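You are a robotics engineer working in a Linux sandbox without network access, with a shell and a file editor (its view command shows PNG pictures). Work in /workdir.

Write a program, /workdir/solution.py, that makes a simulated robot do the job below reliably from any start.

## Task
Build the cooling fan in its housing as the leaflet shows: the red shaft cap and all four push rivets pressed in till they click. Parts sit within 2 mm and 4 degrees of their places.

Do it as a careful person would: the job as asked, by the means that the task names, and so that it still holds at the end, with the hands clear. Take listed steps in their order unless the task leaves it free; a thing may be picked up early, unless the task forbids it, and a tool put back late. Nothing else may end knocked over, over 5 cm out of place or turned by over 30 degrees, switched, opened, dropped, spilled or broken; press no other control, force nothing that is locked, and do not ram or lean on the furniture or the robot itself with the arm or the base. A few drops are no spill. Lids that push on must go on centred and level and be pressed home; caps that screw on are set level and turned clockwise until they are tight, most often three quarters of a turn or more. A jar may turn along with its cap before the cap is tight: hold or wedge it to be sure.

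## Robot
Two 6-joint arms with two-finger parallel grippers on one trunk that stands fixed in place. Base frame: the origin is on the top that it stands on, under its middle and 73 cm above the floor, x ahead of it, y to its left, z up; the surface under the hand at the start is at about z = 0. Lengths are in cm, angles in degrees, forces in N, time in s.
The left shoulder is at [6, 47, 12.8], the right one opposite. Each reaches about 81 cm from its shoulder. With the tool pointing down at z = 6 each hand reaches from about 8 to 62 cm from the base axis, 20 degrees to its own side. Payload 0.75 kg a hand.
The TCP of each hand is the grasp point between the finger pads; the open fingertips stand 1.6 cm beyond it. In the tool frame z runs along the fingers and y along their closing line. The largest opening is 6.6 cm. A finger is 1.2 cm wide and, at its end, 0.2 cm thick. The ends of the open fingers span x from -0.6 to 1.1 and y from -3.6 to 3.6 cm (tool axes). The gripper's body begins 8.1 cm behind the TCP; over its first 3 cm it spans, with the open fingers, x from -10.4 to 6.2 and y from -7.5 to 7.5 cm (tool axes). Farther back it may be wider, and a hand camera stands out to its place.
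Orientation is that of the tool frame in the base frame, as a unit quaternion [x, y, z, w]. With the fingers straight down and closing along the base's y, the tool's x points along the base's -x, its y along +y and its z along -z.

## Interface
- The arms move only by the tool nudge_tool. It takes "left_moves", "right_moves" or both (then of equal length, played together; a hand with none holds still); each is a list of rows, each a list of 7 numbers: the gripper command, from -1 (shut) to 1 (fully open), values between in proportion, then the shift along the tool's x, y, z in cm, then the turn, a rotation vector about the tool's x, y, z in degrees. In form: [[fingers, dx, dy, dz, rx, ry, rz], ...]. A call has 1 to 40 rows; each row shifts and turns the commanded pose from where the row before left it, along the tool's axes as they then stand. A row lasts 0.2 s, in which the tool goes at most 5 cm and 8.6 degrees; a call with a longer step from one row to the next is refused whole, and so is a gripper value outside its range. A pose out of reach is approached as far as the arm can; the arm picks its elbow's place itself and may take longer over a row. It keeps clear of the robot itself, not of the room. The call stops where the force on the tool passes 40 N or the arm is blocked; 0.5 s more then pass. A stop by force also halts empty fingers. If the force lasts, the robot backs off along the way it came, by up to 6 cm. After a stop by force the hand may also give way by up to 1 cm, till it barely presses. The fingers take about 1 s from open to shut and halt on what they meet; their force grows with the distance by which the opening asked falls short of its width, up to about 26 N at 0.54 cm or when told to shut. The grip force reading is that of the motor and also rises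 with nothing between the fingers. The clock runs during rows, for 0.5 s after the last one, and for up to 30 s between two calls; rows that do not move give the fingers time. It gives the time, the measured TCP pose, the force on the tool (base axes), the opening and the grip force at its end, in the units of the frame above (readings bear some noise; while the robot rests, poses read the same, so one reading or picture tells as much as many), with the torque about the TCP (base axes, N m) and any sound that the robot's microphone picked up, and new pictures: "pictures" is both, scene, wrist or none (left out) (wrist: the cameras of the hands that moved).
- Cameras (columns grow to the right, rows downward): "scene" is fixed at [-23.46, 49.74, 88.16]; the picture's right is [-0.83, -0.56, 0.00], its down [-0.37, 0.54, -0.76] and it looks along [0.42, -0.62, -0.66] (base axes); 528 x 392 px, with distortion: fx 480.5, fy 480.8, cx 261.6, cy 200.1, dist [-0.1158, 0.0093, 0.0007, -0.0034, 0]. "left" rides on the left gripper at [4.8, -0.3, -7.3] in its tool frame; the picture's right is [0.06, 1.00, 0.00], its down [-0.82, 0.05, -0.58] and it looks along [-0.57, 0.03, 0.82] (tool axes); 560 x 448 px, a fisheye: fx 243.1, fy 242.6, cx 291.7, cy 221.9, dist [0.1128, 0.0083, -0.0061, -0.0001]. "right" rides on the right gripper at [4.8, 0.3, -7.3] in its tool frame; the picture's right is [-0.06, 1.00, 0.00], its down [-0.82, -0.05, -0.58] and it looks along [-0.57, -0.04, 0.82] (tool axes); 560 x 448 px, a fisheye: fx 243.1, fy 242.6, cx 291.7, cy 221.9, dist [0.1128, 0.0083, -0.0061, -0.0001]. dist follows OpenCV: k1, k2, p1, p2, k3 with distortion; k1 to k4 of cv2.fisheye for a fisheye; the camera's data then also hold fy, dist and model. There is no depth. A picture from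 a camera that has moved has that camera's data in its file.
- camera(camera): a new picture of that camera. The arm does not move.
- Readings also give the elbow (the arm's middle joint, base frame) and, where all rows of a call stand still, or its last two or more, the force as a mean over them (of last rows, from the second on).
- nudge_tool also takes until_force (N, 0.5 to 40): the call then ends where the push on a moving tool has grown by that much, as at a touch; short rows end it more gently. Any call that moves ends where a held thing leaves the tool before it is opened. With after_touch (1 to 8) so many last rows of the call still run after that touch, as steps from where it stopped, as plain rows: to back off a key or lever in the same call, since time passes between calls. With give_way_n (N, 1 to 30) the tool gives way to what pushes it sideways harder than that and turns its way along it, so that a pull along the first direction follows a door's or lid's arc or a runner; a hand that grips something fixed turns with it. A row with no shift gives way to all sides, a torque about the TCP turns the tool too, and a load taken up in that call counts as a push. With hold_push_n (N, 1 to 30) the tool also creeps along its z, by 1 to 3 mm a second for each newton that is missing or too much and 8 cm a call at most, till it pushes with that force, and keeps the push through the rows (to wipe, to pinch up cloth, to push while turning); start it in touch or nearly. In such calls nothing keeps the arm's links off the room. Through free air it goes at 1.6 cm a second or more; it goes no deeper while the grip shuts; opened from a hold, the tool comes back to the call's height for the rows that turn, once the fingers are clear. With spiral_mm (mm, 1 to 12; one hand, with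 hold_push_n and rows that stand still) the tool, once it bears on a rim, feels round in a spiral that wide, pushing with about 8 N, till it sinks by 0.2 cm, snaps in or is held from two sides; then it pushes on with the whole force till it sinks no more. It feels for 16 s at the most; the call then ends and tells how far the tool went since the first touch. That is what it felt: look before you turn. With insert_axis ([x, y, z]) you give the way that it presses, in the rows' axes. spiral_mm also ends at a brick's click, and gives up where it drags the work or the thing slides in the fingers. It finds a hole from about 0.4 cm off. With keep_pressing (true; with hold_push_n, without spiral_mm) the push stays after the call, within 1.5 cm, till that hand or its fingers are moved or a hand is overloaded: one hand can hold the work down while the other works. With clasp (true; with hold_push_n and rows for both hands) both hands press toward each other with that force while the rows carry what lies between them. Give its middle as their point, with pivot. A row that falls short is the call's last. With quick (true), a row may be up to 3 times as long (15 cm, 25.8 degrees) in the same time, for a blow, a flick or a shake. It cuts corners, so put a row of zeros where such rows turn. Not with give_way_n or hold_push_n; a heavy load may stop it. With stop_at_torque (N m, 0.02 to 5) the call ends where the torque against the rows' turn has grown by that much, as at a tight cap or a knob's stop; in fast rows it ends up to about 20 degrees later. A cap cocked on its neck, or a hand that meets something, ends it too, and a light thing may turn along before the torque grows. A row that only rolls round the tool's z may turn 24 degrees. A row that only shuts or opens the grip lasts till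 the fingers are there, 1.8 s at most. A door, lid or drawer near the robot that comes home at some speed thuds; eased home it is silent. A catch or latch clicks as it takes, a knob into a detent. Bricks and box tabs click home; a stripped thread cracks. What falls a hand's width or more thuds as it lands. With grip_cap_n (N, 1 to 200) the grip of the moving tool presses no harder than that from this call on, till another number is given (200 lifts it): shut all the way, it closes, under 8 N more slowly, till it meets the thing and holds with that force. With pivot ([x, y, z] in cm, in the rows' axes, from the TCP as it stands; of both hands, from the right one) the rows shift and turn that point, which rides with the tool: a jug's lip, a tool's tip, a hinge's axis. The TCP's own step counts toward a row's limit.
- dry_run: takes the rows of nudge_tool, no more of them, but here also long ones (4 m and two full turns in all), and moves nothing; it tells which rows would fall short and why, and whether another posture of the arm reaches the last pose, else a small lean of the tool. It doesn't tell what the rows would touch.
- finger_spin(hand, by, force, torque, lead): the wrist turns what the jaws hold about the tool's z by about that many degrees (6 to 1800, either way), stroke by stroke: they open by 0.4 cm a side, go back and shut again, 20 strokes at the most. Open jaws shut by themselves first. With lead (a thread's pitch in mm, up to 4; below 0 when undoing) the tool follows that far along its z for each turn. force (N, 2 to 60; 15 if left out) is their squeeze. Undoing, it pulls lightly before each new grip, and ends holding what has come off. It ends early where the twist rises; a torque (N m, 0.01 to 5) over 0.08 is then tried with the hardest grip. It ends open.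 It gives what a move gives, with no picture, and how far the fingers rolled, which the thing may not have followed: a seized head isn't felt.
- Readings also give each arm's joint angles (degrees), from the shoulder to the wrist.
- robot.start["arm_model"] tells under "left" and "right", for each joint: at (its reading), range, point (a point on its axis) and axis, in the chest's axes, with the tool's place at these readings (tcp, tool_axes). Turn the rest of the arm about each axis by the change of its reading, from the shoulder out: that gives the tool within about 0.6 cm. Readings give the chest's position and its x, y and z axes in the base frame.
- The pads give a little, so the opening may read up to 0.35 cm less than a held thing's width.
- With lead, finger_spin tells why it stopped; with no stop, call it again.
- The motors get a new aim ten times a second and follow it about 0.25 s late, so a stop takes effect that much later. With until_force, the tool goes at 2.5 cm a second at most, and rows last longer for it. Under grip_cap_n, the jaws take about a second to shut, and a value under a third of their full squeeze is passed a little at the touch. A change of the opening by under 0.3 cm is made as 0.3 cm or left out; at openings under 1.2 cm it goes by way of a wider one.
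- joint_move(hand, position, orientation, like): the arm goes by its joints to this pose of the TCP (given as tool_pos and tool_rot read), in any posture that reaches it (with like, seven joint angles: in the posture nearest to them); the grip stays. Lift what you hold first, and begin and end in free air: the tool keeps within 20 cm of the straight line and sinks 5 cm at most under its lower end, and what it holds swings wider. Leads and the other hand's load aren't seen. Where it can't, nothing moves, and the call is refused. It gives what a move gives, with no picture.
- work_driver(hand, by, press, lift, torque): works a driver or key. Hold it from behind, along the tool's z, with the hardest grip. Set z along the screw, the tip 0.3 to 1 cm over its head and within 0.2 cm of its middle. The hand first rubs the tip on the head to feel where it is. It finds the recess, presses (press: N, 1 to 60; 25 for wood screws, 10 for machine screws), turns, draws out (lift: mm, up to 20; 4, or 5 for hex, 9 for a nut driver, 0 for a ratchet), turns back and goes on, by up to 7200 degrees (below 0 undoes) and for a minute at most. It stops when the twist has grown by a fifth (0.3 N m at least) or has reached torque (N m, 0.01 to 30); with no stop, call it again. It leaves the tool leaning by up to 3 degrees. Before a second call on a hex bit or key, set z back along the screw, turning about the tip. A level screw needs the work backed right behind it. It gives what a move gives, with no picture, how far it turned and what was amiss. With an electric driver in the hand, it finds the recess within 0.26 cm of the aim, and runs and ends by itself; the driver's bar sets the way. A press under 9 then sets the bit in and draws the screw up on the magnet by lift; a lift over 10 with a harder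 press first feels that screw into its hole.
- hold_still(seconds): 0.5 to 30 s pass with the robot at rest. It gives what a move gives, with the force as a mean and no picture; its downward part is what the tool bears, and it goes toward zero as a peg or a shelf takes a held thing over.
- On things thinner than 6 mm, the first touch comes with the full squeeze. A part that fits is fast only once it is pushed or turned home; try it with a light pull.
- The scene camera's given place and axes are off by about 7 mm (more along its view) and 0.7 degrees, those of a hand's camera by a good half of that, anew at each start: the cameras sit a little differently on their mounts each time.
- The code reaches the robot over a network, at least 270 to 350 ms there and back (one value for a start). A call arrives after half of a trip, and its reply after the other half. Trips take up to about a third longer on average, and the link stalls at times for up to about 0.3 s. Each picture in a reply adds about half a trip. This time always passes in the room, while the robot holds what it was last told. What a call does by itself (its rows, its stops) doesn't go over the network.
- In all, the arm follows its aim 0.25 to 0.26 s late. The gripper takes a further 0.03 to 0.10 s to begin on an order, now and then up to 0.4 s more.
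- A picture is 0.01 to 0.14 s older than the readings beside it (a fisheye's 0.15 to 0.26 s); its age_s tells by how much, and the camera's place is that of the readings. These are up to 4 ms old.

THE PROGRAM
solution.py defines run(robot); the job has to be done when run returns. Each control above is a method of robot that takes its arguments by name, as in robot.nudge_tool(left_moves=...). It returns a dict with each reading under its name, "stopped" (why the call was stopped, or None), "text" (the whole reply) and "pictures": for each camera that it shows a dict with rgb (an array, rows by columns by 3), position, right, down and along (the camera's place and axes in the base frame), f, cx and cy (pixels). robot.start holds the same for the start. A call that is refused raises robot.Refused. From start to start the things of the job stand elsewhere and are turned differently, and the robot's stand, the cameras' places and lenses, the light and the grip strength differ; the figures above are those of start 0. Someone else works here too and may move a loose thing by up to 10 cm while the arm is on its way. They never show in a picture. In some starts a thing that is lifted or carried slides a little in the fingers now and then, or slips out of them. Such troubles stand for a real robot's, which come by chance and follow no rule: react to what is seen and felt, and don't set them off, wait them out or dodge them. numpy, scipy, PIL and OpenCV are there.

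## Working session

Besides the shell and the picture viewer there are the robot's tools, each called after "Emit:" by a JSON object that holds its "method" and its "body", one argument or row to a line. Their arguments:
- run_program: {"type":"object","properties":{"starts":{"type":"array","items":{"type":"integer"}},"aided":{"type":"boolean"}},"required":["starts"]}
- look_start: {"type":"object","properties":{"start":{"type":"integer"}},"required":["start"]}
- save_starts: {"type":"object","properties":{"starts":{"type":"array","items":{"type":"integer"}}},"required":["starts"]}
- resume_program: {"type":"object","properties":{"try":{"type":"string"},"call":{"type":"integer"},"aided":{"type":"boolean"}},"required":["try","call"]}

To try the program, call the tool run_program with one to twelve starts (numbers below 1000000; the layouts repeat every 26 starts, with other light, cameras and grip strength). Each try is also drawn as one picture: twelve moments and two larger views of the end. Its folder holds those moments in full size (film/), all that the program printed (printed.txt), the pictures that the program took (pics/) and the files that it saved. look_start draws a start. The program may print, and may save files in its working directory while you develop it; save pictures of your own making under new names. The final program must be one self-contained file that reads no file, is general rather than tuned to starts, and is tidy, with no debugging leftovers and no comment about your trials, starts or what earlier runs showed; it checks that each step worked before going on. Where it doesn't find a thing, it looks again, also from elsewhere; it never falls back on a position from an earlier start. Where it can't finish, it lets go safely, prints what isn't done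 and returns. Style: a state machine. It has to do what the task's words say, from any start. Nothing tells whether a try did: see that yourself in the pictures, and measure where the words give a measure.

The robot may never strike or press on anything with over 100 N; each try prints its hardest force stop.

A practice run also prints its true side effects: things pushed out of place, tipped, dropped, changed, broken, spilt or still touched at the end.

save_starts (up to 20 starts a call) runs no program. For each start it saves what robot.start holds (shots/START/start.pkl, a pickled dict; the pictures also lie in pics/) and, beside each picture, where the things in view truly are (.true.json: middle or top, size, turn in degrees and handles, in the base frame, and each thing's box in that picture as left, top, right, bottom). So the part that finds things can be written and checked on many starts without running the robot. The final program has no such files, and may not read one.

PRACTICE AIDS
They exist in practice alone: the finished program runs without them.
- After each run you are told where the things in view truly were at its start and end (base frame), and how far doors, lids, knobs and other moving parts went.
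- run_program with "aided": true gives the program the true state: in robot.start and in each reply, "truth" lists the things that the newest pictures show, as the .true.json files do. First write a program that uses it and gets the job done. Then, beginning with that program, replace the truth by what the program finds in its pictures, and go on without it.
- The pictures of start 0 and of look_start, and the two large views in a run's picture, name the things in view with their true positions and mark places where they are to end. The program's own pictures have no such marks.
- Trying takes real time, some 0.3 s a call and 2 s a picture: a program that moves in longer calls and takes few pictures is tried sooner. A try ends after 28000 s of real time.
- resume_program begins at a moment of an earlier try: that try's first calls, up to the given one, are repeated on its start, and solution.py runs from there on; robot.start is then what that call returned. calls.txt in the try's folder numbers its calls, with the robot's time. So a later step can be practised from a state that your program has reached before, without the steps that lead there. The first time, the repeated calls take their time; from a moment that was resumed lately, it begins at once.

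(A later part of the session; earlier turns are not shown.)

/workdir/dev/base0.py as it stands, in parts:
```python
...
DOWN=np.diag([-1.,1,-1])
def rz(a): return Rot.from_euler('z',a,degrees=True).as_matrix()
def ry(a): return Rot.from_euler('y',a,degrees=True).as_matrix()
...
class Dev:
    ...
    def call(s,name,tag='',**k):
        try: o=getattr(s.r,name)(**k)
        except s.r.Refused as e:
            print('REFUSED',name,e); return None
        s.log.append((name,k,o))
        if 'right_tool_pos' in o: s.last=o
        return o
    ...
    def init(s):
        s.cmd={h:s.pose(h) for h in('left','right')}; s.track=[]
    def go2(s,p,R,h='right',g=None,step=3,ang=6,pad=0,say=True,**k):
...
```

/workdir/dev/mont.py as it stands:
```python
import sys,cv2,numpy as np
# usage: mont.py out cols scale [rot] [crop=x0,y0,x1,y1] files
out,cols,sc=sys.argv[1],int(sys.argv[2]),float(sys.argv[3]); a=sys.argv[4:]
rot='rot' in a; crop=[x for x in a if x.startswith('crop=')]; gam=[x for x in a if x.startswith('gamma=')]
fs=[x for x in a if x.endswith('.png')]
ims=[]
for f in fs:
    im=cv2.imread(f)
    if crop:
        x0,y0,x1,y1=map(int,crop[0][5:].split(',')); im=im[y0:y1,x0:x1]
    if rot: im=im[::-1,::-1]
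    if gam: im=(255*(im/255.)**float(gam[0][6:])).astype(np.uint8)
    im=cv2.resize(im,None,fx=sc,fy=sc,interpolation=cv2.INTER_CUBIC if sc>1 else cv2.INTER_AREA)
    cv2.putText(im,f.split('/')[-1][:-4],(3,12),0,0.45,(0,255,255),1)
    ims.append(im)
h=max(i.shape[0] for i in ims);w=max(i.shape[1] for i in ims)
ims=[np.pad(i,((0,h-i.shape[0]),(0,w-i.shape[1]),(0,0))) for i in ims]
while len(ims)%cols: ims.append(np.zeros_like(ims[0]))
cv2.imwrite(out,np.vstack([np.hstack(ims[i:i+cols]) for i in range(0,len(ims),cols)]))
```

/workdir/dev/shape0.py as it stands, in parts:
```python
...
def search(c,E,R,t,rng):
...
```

Emit:
{"method": "run_program", "body": {
  "starts": [0,2,5],
  "aided": true
}}

```text
start 0: the program ran to its end; ended at 224 s after 193 calls; force stops 0; side effects: none; picture: runs/006_start0/film.png
truly, at the start (base frame, cm): fan housing middle [29.7, -3.3, 2.1], turned 82.0 degrees; fan rotor middle [37.2, -20.0, 1.2], turned -90.0 degrees; finger guard middle [31.7, -41.8, 1.4], turned -52.0 degrees; shaft cap middle [10.5, -9.7, 0.6], turned 146.0 degrees; push rivet middle [24.3, -21.1, 0.7], turned -47.0 degrees; push rivet middle [19.6, 4.3, 0.7], turned -92.0 degrees; push rivet middle [39.9, -8.2, 0.7], turned -178.0 degrees; push rivet middle [14.9, -23.2, 0.7], turned -159.0 degrees; pink parts pad middle [30.0, 55.5, 0.6], turned -90.0 degrees; power board leaflet middle [57.4, 35.0, 13.3], turned -90.0 degrees; control card middle [36.5, 17.9, 3.2], turned 180.0 degrees; cartridge fuse middle [28.5, 17.8, 1.7], turned -90.0 degrees; cartridge fuse middle [22.5, 17.8, 1.7], turned -90.0 degrees; grey parts pad middle [30.0, 14.5, 1.1], turned -90.0 degrees; finned rectifier middle [37.0, 11.3, 3.0], turned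 0.0 degrees; cooling fan leaflet middle [56.9, -22.8, 13.3], turned -91.0 degrees
truly, at the end (base frame, cm): fan housing middle [29.7, -3.3, 2.1], turned 82.0 degrees; fan rotor middle [37.2, -20.0, 1.2], turned -90.0 degrees; finger guard middle [31.7, -41.8, 1.4], turned -52.0 degrees; shaft cap middle [10.5, -9.7, 0.6], turned 146.0 degrees; push rivet middle [24.3, -21.1, 0.7], turned -47.0 degrees; push rivet middle [19.6, 4.3, 0.7], turned -92.0 degrees; push rivet middle [39.9, -8.2, 0.7], turned -178.0 degrees; push rivet middle [14.9, -23.2, 0.7], turned -159.0 degrees; rivet rack middle [19.0, -9.0, 0.8], turned -90.0 degrees; board transformer middle [29.0, 11.2, 2.9], turned 0.0 degrees; finned rectifier middle [37.0, 11.3, 3.0], turned 0.0 degrees; terminal block middle [22.0, 11.2, 2.0], turned -90.0 degrees; grey parts pad middle [30.0, 14.5, 1.1], turned -90.0 degrees; cartridge fuse middle [28.5, 17.8, 1.7], turned -90.0 degrees; control card middle [36.5, 17.9, 3.2], turned 180.0 degrees; cartridge fuse middle [22.5, 17.8, 1.7], turned -90.0 degrees
3 -0.29 -1.23] [-1.95  0.02 -0.84] None []
go [ 21.7 -13.3  14. ] err [ 0.44 -0.02 -0.54] [-1.43 -0.23 -0.08] None []
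go [ 24.7 -23.3  14. ] err [ 0.13  0.12 -0.18] [-1.16 -0.3  -0.1 ] None []
go [ 15.7 -15.3  12. ] err [ 1.46 -1.11  0.23] [-1.26  0.08  0.96] None ["right hand out of reach, approached as far as the arm can: row 5 (row 5: the arm would meet the robot's body; short by 1.4 cm and 2.0 degrees)"]
go [19.7 -3.3 12. ] err [ 0.64 -1.24 -0.59] [-2.06  0.05  1.93] None []
go [29.7 -3.3 10. ] err [ 0.87 -1.12 -0.6 ] [-2.06  0.23  1.6 ] None []
go [29.7 -3.3 10. ] err [ 0.94 -0.97 -0.53] [-1.97  0.32  1.46] None []
go [29.7 -3.3 10. ] err [ 0.94 -0.88 -0.55] [-1.9   0.17  0.54] None []
go [29.7 -3.3 10. ] err [ 0.94 -0.88 -0.56] [-1.77  0.26  0.62] None []
go [29.7 -3.3 10. ] err [ 0.91 -0.93 -0.58] [-2.03  0.36  0.66] None []
go [29.7 -3.3 10. ] err [ 1.02 -0.89 -0.62] [-1.87  0.02  0.51] None []
go [29.7 -3.3 10. ] err [ 1.12 -1.02 -1.18] [-2.81  0.92  0.89] None []
go [26.7 -6.3  8. ] err [ 1.25 -1.13 -0.87] [-2.33  0.62  0.55] None []
go [26.7 -6.3  8. ] err [ 1.18 -1.44 -0.38] [-2.21  0.49 17.48] None ["right hand out of reach, approached as far as the arm can: row 3 (row 3: the arm would meet the robot's body; short by 0.0 cm and 5.0 degrees)"]
go [29.7 -3.3 12. ] err [-0.31 -0.3  -0.64] [-2.18  0.6  18.27] None []
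go [26.7 -6.3  9. ] err [ 1.18 -1.1  -0.85] [-2.43  0.93 17.73] None []
go [29.7 -8.3  9. ] err [ 1.03 -0.19 -0.4 ] [-1.67  0.77 17.29] None []
go [24.7 -3.3  9. ] err [ 0.32 -2.19 -0.51] [-1.98  0.47 17.45] None []
go [29.7 -3.3 12. ] err [-0.36 -0.29 -0.56] [-2.07  0.48 17.43] None []
go [32.7 -3.3 12. ] err [-0.5   0.62 -0.61] [-2.12  0.58 17.34] None []
go [29.7 -3.3 12. ] err [ 0.18 -0.2  -1.37] [-2.8   1.14 17.5 ] None []
go [26.7 -3.3 12. ] err [ 0.36 -1.04 -1.15] [-2.69  0.93 17.59] None []
go [29.7 -3.3 12. ] err [-0.3  -0.42 -0.57] [-2.17  0.68 17.18] None []
go [29.7 -0.3 12. ] err [-0.95 -0.7  -0.66] [-2.22  0.53 17.59] None []
go [29.7 -3.3 12. ] err [-0.02 -0.1  -1.3 ] [-2.74  1.04 17.18] None []
go [29.7 -6.3 12. ] err [ 0.87  0.08 -1.15] [-2.64  1.09 17.08] None []
go [29.7 -3.3 12. ] err [-0.08 -0.58 -0.57] [-2.12  0.58 17.59] None []
go [29.7 -3.3 15. ] err [ 0.01 -0.38 -0.94] [-2.33  0.73 17.5 ] None []
go [29.7 -3.3 12. ] err [ 0.12 -0.17 -0.04] [-1.55  0.23 17.5 ] None []
go [29.7 -3.3  9. ] err [ 0.11 -0.23 -0.05] [-1.55  0.23 17.59] None []
go [29.7 -3.3 12. ] err [-0.02 -0.44 -1.43] [-2.8   1.14 17.5 ] None []

start 2: the program ran to its end; ended at 171 s after 138 calls; force stops 0; side effects: none; picture: runs/006_start2/film.png
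truly, at the start (base frame, cm): fan housing middle [36.1, -6.6, 2.1], turned -102.0 degrees; fan rotor middle [33.9, -21.7, 1.2], turned -90.0 degrees; finger guard middle [26.7, -39.0, 1.4], turned -42.0 degrees; shaft cap middle [11.5, -7.0, 0.6], turned 160.0 degrees; push rivet middle [23.2, -7.2, 0.7], turned 146.0 degrees; push rivet middle [21.8, -24.4, 0.7], turned 152.0 degrees; push rivet middle [41.8, -34.2, 0.7], turned 91.0 degrees; push rivet middle [38.9, 3.7, 0.7], turned 87.0 degrees; power board leaflet middle [57.4, 35.0, 13.3], turned -90.0 degrees; pink parts pad middle [30.0, 55.5, 0.6], turned -90.0 degrees; control card middle [36.5, 17.9, 3.2], turned 180.0 degrees; cooling fan leaflet middle [57.3, -23.9, 13.3], turned -90.0 degrees; cartridge fuse middle [28.5, 17.8, 1.7], turned -90.0 degrees; cartridge fuse middle [22.5, 17.8, 1.7], turned -90.0 degrees; grey parts pad middle [30.0, 14.5, 1.1], turned -90.0 degrees; finned rectifier middle [37.0, 11.3, 3.0], turned 0.0 degrees
truly, at the end (base frame, cm): fan housing middle [36.1, -6.6, 2.1], turned -102.0 degrees; fan rotor middle [33.9, -21.7, 1.2], turned -90.0 degrees; finger guard middle [26.7, -39.0, 1.4], turned -42.0 degrees; shaft cap middle [11.5, -7.0, 0.6], turned 160.0 degrees; push rivet middle [23.2, -7.2, 0.7], turned 146.0 degrees; push rivet middle [21.8, -24.4, 0.7], turned 152.0 degrees; push rivet middle [41.8, -34.2, 0.7], turned 91.0 degrees; push rivet middle [38.9, 3.7, 0.7], turned 87.0 degrees; rivet rack middle [19.0, -9.0, 0.8], turned -90.0 degrees; finned rectifier middle [37.0, 11.3, 3.0], turned 0.0 degrees; board transformer middle [29.0, 11.2, 2.9], turned 0.0 degrees; terminal block middle [22.0, 11.2, 2.0], turned -90.0 degrees; grey parts pad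 middle [30.0, 14.5, 1.1], turned -90.0 degrees; control card middle [36.5, 17.9, 3.2], turned 180.0 degrees; cooling fan leaflet middle [57.3, -23.9, 13.3], turned -90.0 degrees; power board leaflet middle [57.4, 35.0, 13.3], turned -90.0 degrees
0.2  -0.18] [-0.75 -0.27 -0.38] None []
go [ 25. -25.  14.] err [ 0.26 -0.16 -0.18] [-0.58 -0.09 -0.48] None []
go [36.1 -6.6 14. ] err [ 0.1  -0.51 -0.38] [-1.18  0.03 -0.38] None []
go [36.1 -6.6  9. ] err [ 0.34 -0.13  0.17] [-0.5  -0.52 -0.23] None []
go [36.1 -6.6 20. ] err [ 0.29 -0.29 -0.93] [-1.49  0.39 -0.49] None []
go [ 28.1 -16.6  14. ] err [ 0.46 -0.15 -0.52] [-1.18  0.03  0.13] None []
go [ 31.1 -26.6  14. ] err [ 0.16  0.08 -0.2 ] [-0.97  0.05  0.04] None []
go [ 22.1 -18.6  12. ] err [ 0.34 -0.21 -0.08] [-0.56 -0.32  0.05] None []
go [26.1 -6.6 12. ] err [ 0.15 -0.74 -0.54] [-1.1  -0.57  0.25] None []
go [36.1 -6.6 10. ] err [ 0.06 -0.59 -0.35] [-1.38 -0.46  0.46] None []
go [36.1 -6.6 10. ] err [ 0.06 -0.37 -0.4 ] [-1.43 -0.15  0.44] None []
go [36.1 -6.6 10. ] err [ 0.1  -0.18 -0.47] [-0.92 -0.22 -0.38] None []
go [36.1 -6.6 10. ] err [ 0.09 -0.26 -0.47] [-1.15 -0.04 -0.62] None []
go [36.1 -6.6 10. ] err [ 0.19 -0.19 -0.48] [-1.   -0.4  -0.62] None []
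go [36.1 -6.6 10. ] err [ 0.14 -0.27 -0.47] [-1.15 -0.09 -0.53] None []
go [36.1 -6.6 10. ] err [ 0.33 -0.27 -1.09] [-1.7   0.32 -0.42] None []
go [33.1 -9.6  8. ] err [ 0.34 -0.28 -0.82] [-1.67  0.34 -0.48] None []
go [33.1 -9.6  8. ] err [ 0.35 -0.65 -0.34] [-1.53 -0.26  0.05] None []
go [36.1 -6.6 12. ] err [-0.13 -0.31 -0.47] [-1.47 -0.48  0.67] None []
go [33.1 -9.6  9. ] err [ 0.41 -0.27 -0.8 ] [-1.44  0.08 -0.24] None []
go [ 36.1 -11.6   9. ] err [-0.29 -0.41 -0.32] [-0.95  0.05 -0.15] None []
go [31.1 -6.6  9. ] err [ 0.19 -0.73 -0.45] [-0.96 -0.38  0.08] None []
go [36.1 -6.6 12. ] err [-0.16 -0.24 -0.43] [-1.43 -0.48 -0.23] None []
go [39.1 -6.6 12. ] err [-0.04 -0.45 -0.42] [-1.48 -0.13 -0.49] None []
go [36.1 -6.6 12. ] err [ 0.33 -0.14 -1.23] [-1.9   0.17  0.28] None []
go [33.1 -6.6 12. ] err [ 0.41 -0.1  -1.13] [-1.85  0.07  0.28] None []
go [36.1 -6.6 12. ] err [ 0.   -0.39 -0.4 ] [-1.33 -0.18 -0.23] None []
go [36.1 -3.6 12. ] err [ 0.11 -0.57 -0.55] [-1.43 -0.23  0.18] None []
go [36.1 -6.6 12. ] err [ 0.09  0.1  -1.28] [-1.9   0.17 -0.08] None []
go [36.1 -9.6 12. ] err [ 0.15  0.03 -1.11] [-1.75  0.13 -0.08] None []
go [36.1 -6.6 12. ] err [ 0.02 -0.53 -0.43] [-1.33 -0.18  0.18] None []
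go [36.1 -6.6 15. ] err [ 0.19 -0.31 -0.67] [-1.54 -0.03  0.03] None []
go [36.1 -6.6 12. ] err [ 0.28 -0.17  0.15] [-0.76 -0.53  0.18] None []
go [36.1 -6.6  9. ] err [ 0.28 -0.12  0.19] [-0.71 -0.63  0.28] None []
go [36.1 -6.6 12. ] err [ 0.01 -0.52 -1.57] [-2.31  0.47  0.18] None []

start 5: the program ran to its end; ended at 176 s after 138 calls; force stops 0; side effects: none; picture: runs/006_start5/film.png
truly, at the start (base frame, cm): fan housing middle [35.7, -3.2, 2.1], turned -176.0 degrees; fan rotor middle [31.3, -17.9, 1.2], turned -89.0 degrees; finger guard middle [33.1, -41.2, 1.4], turned 16.0 degrees; shaft cap middle [24.1, 2.9, 0.6], turned -31.0 degrees; push rivet middle [12.3, -6.2, 0.7], turned -5.0 degrees; push rivet middle [4.7, -13.3, 0.7], turned 150.0 degrees; push rivet middle [15.2, -10.6, 0.7], turned -48.0 degrees; push rivet middle [12.6, -28.8, 0.7], turned -10.0 degrees; pink parts pad middle [30.0, 55.5, 0.6], turned -90.0 degrees; power board leaflet middle [57.4, 35.0, 13.3], turned -90.0 degrees; control card middle [36.5, 17.9, 3.2], turned 180.0 degrees; cartridge fuse middle [28.5, 17.8, 1.7], turned -90.0 degrees; cooling fan leaflet middle [57.4, -22.0, 13.3], turned -90.0 degrees; cartridge fuse middle [22.5, 17.8, 1.7], turned -90.0 degrees; grey parts pad middle [30.0, 14.5, 1.1], turned -90.0 degrees; finned rectifier middle [37.0, 11.3, 3.0], turned 0.0 degrees
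truly, at the end (base frame, cm): fan housing middle [38.8, 1.2, 2.1], turned -176.0 degrees; fan rotor middle [31.3, -17.9, 1.2], turned -89.0 degrees; finger guard middle [33.1, -41.2, 1.4], turned 16.0 degrees; shaft cap middle [24.1, 2.9, 0.6], turned -31.0 degrees; push rivet middle [12.3, -6.2, 0.7], turned -5.0 degrees; push rivet middle [4.7, -13.3, 0.7], turned 150.0 degrees; push rivet middle [15.2, -10.6, 0.7], turned -48.0 degrees; push rivet middle [12.6, -28.8, 0.7], turned -10.0 degrees; finned rectifier middle [37.0, 11.3, 3.0], turned 0.0 degrees; board transformer middle [29.0, 11.2, 2.9], turned 0.0 degrees; rivet rack middle [19.0, -9.0, 0.8], turned -90.0 degrees; grey parts pad middle [30.0, 14.5, 1.1], turned -90.0 degrees; terminal block middle [22.0, 11.2, 2.0], turned -90.0 degrees; control card middle [36.5, 17.9, 3.2], turned 180.0 degrees; cartridge fuse middle [28.5, 17.8, 1.7], turned -90.0 degrees; cartridge fuse middle [22.5, 17.8, 1.7], turned -90.0 degrees
6 -0.04 -0.08] [-0.47 -0.05 -0.01] None []
go [ 25. -25.  14.] err [ 0.24 -0.04 -0.09] [-0.36 -0.01 -0.01] None []
go [35.7 -3.2 14. ] err [ 0.15 -0.47 -0.29] [-0.98  0.14 -0.49] None []
go [35.7 -3.2  9. ] err [ 0.34 -0.13  0.3 ] [-0.35 -0.31 -0.33] None []
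go [35.7 -3.2 20. ] err [ 0.26 -0.27 -0.37] [-0.92  0.04 -0.49] None []
go [ 27.7 -13.2  14. ] err [ 0.37  0.03 -0.36] [-1.13  0.19  0.18] None []
go [ 30.7 -23.2  14. ] err [ 0.17  0.33 -0.04] [-0.96  0.07 -0.22] None []
go [ 21.7 -15.2  12. ] err [ 0.25 -0.1   0.1 ] [-0.18 -0.41  0.19] None []
go [25.7 -3.2 12. ] err [ 0.13 -0.59 -0.5 ] [-1.32 -0.6   0.1 ] None []
go [35.7 -3.2 10. ] err [-0.2  -0.29 -0.56] [-1.03 -0.23  0.69] None []
go [35.7 -3.2 10. ] err [-0.13 -0.15 -0.4 ] [-0.92 -0.12  0.84] None []
go [35.7 -3.2 10. ] err [ 0.03  0.05 -0.28] [-0.66 -0.22 -0.33] None []
go [35.7 -3.2 10. ] err [ 0.03  0.   -0.3 ] [-0.8  -0.14 -0.46] None []
go [35.7 -3.2 10. ] err [ 0.   -0.06 -0.49] [-0.94 -0.07 -0.15] None []
go [35.7 -3.2 10. ] err [-0.08 -0.2  -0.55] [-1.3   0.12 -0.3 ] None []
go [35.7 -3.2 10. ] err [ 0.36 -0.18 -1.07] [-1.64  0.33 -0.18] None []
go [32.7 -6.2  8. ] err [ 0.59 -0.37 -0.8 ] [-1.31  0.03 -0.62] None []
go [32.7 -6.2  8. ] err [ 0.34 -0.64 -0.25] [-1.27 -0.18  0.02] None []
go [35.7 -3.2 12. ] err [-0.08 -0.22 -0.33] [-0.94 -0.25  0.77] None []
go [32.7 -6.2  9. ] err [ 0.42 -0.27 -0.66] [-1.39  0.22 -0.19] None []
go [35.7 -8.2  9. ] err [-0.36 -0.29 -0.25] [-0.62 -0.02  0.08] None []
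go [30.7 -3.2  9. ] err [ 0.16 -0.62 -0.31] [-0.84 -0.25  0.01] None []
go [35.7 -3.2 12. ] err [-0.09 -0.12 -0.31] [-0.76 -0.27 -0.23] None []
go [38.7 -3.2 12. ] err [-0.15 -0.12 -0.22] [-0.98  0.14 -0.23] None []
go [35.7 -3.2 12. ] err [ 0.39  0.13 -1.21] [-1.65  0.43  0.18] None []
go [32.7 -3.2 12. ] err [ 0.44  0.04 -1.14] [-1.59  0.33  0.28] None []
go [35.7 -3.2 12. ] err [ 0.07 -0.12 -0.47] [-1.08  0.08 -0.33] None []
go [35.7 -0.2 12. ] err [ 0.25 -0.26 -0.49] [-1.18  0.03  0.18] None []
go [35.7 -3.2 12. ] err [ 0.13  0.31 -1.25] [-1.59  0.33 -0.08] None []
go [35.7 -6.2 12. ] err [ 0.2   0.07 -0.96] [-1.55  0.49 -0.23] None []
go [35.7 -3.2 12. ] err [ 0.23 -0.63 -0.32] [-1.02 -0.02  0.13] None []
go [35.7 -3.2 15. ] err [ 0.27 -0.5  -0.34] [-1.02 -0.02  0.03] None []
go [35.7 -3.2 12. ] err [ 0.4  -0.21  0.21] [-0.76 -0.27 -0.08] None []
go [35.7 -3.2  9. ] err [ 0.42 -0.16  0.35] [-0.4  -0.47  0.03] None []
go [35.7 -3.2 12. ] err [ 0.28 -0.37 -0.74] [-1.44  0.28 -0.08] None []
```

```bash
cd /workdir; ls runs; grep DRY runs/*_start0/printed.txt | sed 's/.*DRY//; s/right hand would fall short: //' | cut -c1-150
```

```text
002_start1
004_start0
005_start0
006_start0
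006_start2
006_start5
 -90 -90 row 1, 2, 3 (row 1: the arm would meet the robot's body; short by 12.0 cm and 46.0 degrees; no clear posture reaches the last pose from here)
 -90 -45 row 1, 2, 3 (row 1: the arm would meet the robot's body; short by 12.0 cm and 28.0 degrees; no clear posture reaches the last pose from here)
 -90 0 row 1, 2, 3 (row 1: the arm would meet the robot's body; short by 12.0 cm and 12.0 degrees; no clear posture reaches the last pose from here)
 -90 45 row 1, 2, 3 (row 1: the arm would meet the robot's body; short by 12.0 cm and 5.0 degrees; no clear posture reaches the last pose from here)
 -90 90 row 1, 2, 3 (row 1: the arm would meet the robot's body; short by 12.0 cm and 23.0 degrees; no clear posture reaches the last pose from here)
 -90 135 row 1, 2, 3 (row 1: the arm would meet the robot's body; short by 12.1 cm and 40.0 degrees; no clear posture reaches the last pose from here)
 -90 180 row 1, 2, 3 (row 1: the arm would meet the robot's body; short by 12.0 cm and 57.0 degrees; no clear posture reaches the last pose from here)
 -90 225 row 1, 2, 3 (row 1: the arm would meet the robot's body; short by 12.0 cm and 74.0 degrees; no clear posture reaches the last pose from here)
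 -60 -90 row 2, 3 (row 2: the arm would meet the robot's body; short by 4.4 cm and 0.0 degrees; no clear posture reaches the last pose from here)
 -60 -45 row 2, 3 (row 2: the arm would meet the robot's body; short by 4.5 cm and 0.0 degrees; no clear posture reaches the last pose from here)
 -60 0 row 2, 3 (row 2: the arm would meet the robot's body; short by 4.8 cm and 0.0 degrees; no clear posture reaches the last pose from here)
 -60 45 row 2, 3 (row 2: the arm would meet the robot's body; short by 4.8 cm and 0.0 degrees; no clear posture reaches the last pose from here)
 -60 90 row 2, 3 (row 2: the arm would meet the robot's body; short by 6.0 cm and 0.0 degrees; no clear posture reaches the last pose from here)
 -60 135 row 2, 3 (row 2: the arm would meet the robot's body; short by 4.9 cm and 1.0 degrees; no clear posture reaches the last pose from here)
 -60 180 row 2, 3 (row 2: the arm would meet the robot's body; short by 5.5 cm and 1.0 degrees; no clear posture reaches the last pose from here)
 -60 225 row 2, 3 (row 2: the arm would meet the robot's body; short by 5.7 cm and 1.0 degrees; no clear posture reaches the last pose from here)
 -30 -90 row 3 (row 3: the arm would meet the robot's body; short by 15.2 cm and 0.0 degrees; no clear posture reaches the last pose from here)
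 -30 -45 row 3 (row 3: the arm would meet the robot's body; short by 15.3 cm and 0.0 degrees; no clear posture reaches the last pose from here)
 -30 0 row 3 (row 3: the arm would meet the robot's body; short by 15.3 cm and 0.0 degrees; no clear posture reaches the last pose from here)
 -30 45 row 3 (row 3: the arm would meet the robot's body; short by 15.3 cm and 0.0 degrees; no clear posture reaches the last pose from here)
 -30 90 row 3 (row 3: the arm would meet the robot's body; short by 15.3 cm and 0.0 degrees; no clear posture reaches the last pose from here)
 -30 135 row 3 (row 3: the arm would meet the robot's body; short by 15.1 cm and 0.0 degrees; no clear posture reaches the last pose from here)
 -30 180 row 3 (row 3: the arm would meet the robot's body; short by 15.3 cm and 0.0 degrees; no clear posture reaches the last pose from here)
 -30 225 row 3 (row 3: the arm would meet the robot's body; short by 15.2 cm and 0.0 degrees; no clear posture reaches the last pose from here)
 0 -90 row 3 (row 3: the arm would meet the robot's body; short by 14.9 cm and 0.0 degrees; no clear posture reaches the last pose from here)
 0 -45 row 3 (row 3: the arm would meet the robot's body; short by 14.9 cm and 0.0 degrees; no clear posture reaches the last pose from here)
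 0 0 row 3 (row 3: the arm would meet the robot's body; short by 15.0 cm and 0.0 degrees; no clear posture reaches the last pose from here)
 0 45 row 3 (row 3: the arm would meet the robot's body; short by 15.0 cm and 0.0 degrees; no clear posture reaches the last pose from here)
 0 90 row 3 (row 3: the arm would meet the robot's body; short by 15.0 cm and 0.0 degrees; no clear posture reaches the last pose from here)
 0 135 row 3 (row 3: the arm would meet the robot's body; short by 14.8 cm and 0.0 degrees; no clear posture reaches the last pose from here)
 0 180 row 3 (row 3: the arm would meet the robot's body; short by 15.0 cm and 0.0 degrees; no clear posture reaches the last pose from here)
 0 225 row 3 (row 3: the arm would meet the robot's body; short by 14.8 cm and 0.0 degrees; no clear posture reaches the last pose from here)
 20 -90 row 3 (row 3: the arm would meet the robot's body; short by 17.5 cm and 0.0 degrees; no clear posture reaches the last pose from here)
 20 -45 row 3 (row 3: the arm would meet the robot's body; short by 17.6 cm and 0.0 degrees; no clear posture reaches the last pose from here)
 20 0 row 3 (row 3: the arm would meet the robot's body; short by 17.7 cm and 0.0 degrees; no clear posture reaches the last pose from here)
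 20 45 row 3 (row 3: the arm would meet the robot's body; short by 17.7 cm and 0.0 degrees; no clear posture reaches the last pose from here)
 20 90 row 3 (row 3: the arm would meet the robot's body; short by 17.7 cm and 0.0 degrees; no clear posture reaches the last pose from here)
 20 135 row 3 (row 3: the arm would meet the robot's body; short by 17.6 cm and 0.0 degrees; no clear posture reaches the last pose from here)
 20 180 row 3 (row 3: the arm would meet the robot's body; short by 17.7 cm and 0.0 degrees; no clear posture reaches the last pose from here)
 20 225 row 3 (row 3: the arm would meet the robot's body; short by 17.6 cm and 0.0 degrees; no clear posture reaches the last pose from here)
```

```bash
cd /workdir; cat dev/base0.py > solution.py; cat >> solution.py <<'E'
import re
def run(robot):
    d=Dev(robot); d.init(); f=open('out.txt','w')
    d.go2([30,-18,14],rz(0)@DOWN,say=False)
    def scan(y,z,R):
        p0,R0=d.cmd['right']; a=np.array([28,y,z]); b=np.array([-2,y,z])
        rows=[[1]+list(R0.T@(a-p0))+list(Rot.from_matrix(R0.T@R).as_rotvec(degrees=True)),[1]+list(R.T@(b-a))+[0,0,0]]
        t=d.call('dry_run',right_moves=[[float(v) for v in r] for r in rows])['text']
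        m=re.search(r'\(row (\d): (.*?); short by ([\d.]+)',t)
        if not m: return '  ok  '
        return ('%5.1f'%(float(m[3])-2) if m[1]=='2' else '   r1')+('b' if 'body' in m[2] else 'j' if 'joint' in m[2] else '?')
    ys=list(range(-36,13,4))
    print('y       ',' '.join('%6d'%y for y in ys),file=f)
    for z,t in [(1.8,0),(5,0),(8,0),(12,0),(18,0),(30,0),(1.8,15),(1.8,30),(1.8,45),(1.8,60),(6,30),(1.8,-20)]:
        print('z%4.1f t%3d'%(z,t),' '.join(scan(y,z,ry(t)@DOWN) for y in ys),file=f)
    for az in (45,-45,90):
        print('az%3d t 30'%az,' '.join(scan(y,1.8,rz(az)@ry(30)@rz(-az)@DOWN) for y in ys),file=f)
    f.close()
E
P=runs/006_start0/pics; ls $P | grep left.png | tr '\n' ' '; F=($(ls $P/*left.png)); python3 dev/mont.py /tmp/a.png 2 1.5 gamma=0.6 ${F[1]} ${F[2]} ${F[3]} ${F[4]}
```

```text
000_left.png 049_left.png 053_left.png 057_left.png 059_left.png 
```

Emit:
{"method": "run_program", "body": {
  "starts": [0],
  "aided": true
}}

```text
start 0: the program ran to its end; ended at 78 s after 196 calls; force stops 0; side effects: none; picture: runs/007_start0/film.png
truly, at the start (base frame, cm): fan housing middle [29.7, -3.3, 2.1], turned 82.0 degrees; fan rotor middle [37.2, -20.0, 1.2], turned -90.0 degrees; finger guard middle [31.7, -41.8, 1.4], turned -52.0 degrees; shaft cap middle [10.5, -9.7, 0.6], turned 146.0 degrees; push rivet middle [24.3, -21.1, 0.7], turned -47.0 degrees; push rivet middle [19.6, 4.3, 0.7], turned -92.0 degrees; push rivet middle [39.9, -8.2, 0.7], turned -178.0 degrees; push rivet middle [14.9, -23.2, 0.7], turned -159.0 degrees; pink parts pad middle [30.0, 55.5, 0.6], turned -90.0 degrees; power board leaflet middle [57.4, 35.0, 13.3], turned -90.0 degrees; control card middle [36.5, 17.9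, 3.2], turned 180.0 degrees; cartridge fuse middle [28.5, 17.8, 1.7], turned -90.0 degrees; cartridge fuse middle [22.5, 17.8, 1.7], turned -90.0 degrees; grey parts pad middle [30.0, 14.5, 1.1], turned -90.0 degrees; finned rectifier middle [37.0, 11.3, 3.0], turned 0.0 degrees; cooling fan leaflet middle [56.9, -22.8, 13.3], turned -91.0 degrees
truly, at the end (base frame, cm): fan housing middle [29.7, -3.3, 2.1], turned 82.0 degrees; fan rotor middle [37.2, -20.0, 1.2], turned -90.0 degrees; finger guard middle [31.7, -41.8, 1.4], turned -52.0 degrees; shaft cap middle [10.5, -9.7, 0.6], turned 146.0 degrees; push rivet middle [24.3, -21.1, 0.7], turned -47.0 degrees; push rivet middle [19.6, 4.3, 0.7], turned -92.0 degrees; push rivet middle [39.9, -8.2, 0.7], turned -178.0 degrees; push rivet middle [14.9, -23.2, 0.7], turned -159.0 degrees; rivet rack middle [19.0, -9.0, 0.8], turned -90.0 degrees; pink parts pad middle [30.0, 55.5, 0.6], turned -90.0 degrees; power board leaflet middle [57.4, 35.0, 13.3], turned -90.0 degrees; cooling fan leaflet middle [56.9, -22.8, 13.3], turned -91.0 degrees; board transformer middle [29.0, 11.2, 2.9], turned 0.0 degrees; finned rectifier middle [37.0, 11.3, 3.0], turned 0.0 degrees; terminal block middle [22.0, 11.2, 2.0], turned -90.0 degrees; control card middle [36.5, 17.9, 3.2], turned 180.0 degrees
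```

```bash
cd /workdir; cat runs/007_start0/out.txt
```

```text
y           -36    -32    -28    -24    -20    -16    -12     -8     -4      0      4      8     12
z 1.8 t  0  18.9b  15.0b  10.4b  11.3b  12.2b  13.2b  14.1b  15.1b  16.0b  16.9b  17.9b  18.8b    r1j
z 5.0 t  0  17.8b  13.3b  10.5b  11.3b  12.4b  13.3b  14.3b  15.1b  16.1b  17.0b  17.9b  18.9b    r1?
z 8.0 t  0  16.5b   9.5b  10.5b  11.5b  12.4b  13.4b  14.3b  15.3b  16.1b  17.1b  18.0b    r1?    r1?
z12.0 t  0   8.8b   9.6b  10.6b  11.5b  12.5b  13.4b  14.4b  15.3b  16.3b  17.1b  18.0b    r1?    r1?
z18.0 t  0   8.8b   9.7b  10.7b  11.6b  12.5b  13.5b  14.5b  15.4b  16.4b  17.2b    r1?    r1?    r1?
z30.0 t  0   9.0b  10.0b  10.9b  11.8b  12.8b  13.6b  14.6b  15.6b    r1j    r1?    r1?    r1?    r1?
z 1.8 t 15  17.6b  13.8b   5.2b   6.2b   7.1b   8.1b   9.0b   9.9b  10.9b  11.8b  12.7b    r1j    r1j
z 1.8 t 30  16.3b  12.4b   0.4b   1.3b   2.2b   3.2b   4.1b   5.0b   6.0b   6.9b   7.8b    r1j    r1j
z 1.8 t 45  15.8b  11.1b   ok     ok     ok    -1.1b  -0.1b   4.3b   5.7b   4.4b    r1j    r1j    r1j
z 1.8 t 60  15.5b   9.7b   ok     ok     ok     ok     ok     3.9b   5.5b    r1j    r1j    r1j    r1j
z 6.0 t 30  16.2b   9.1b   0.5b   1.5b   2.2b   3.2b   4.1b   5.0b   6.3b   6.9b    r1?    r1?    r1?
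z 1.8 t-20  20.5b  18.5b  17.2b  18.2b  19.1b  20.0b  21.0b  21.9b  22.9b  23.8b  24.7b  25.6b    r1j
az 45 t 30  15.8b   5.1b   5.0b   5.9b   6.9b   7.8b   8.7b   9.6b  10.6b    r1j    r1j    r1?    r1?
az-45 t 30  17.8b  15.7b  12.1b   2.6b   3.5b   4.4b   5.4b   6.3b   7.2b   8.2b   9.1b  10.1b  11.0b
az 90 t 30  16.4b  11.8b  12.7b  13.6b  14.5b  15.5b  16.5b  17.3b  18.4b    r1j    r1j    r1j    r1?
```

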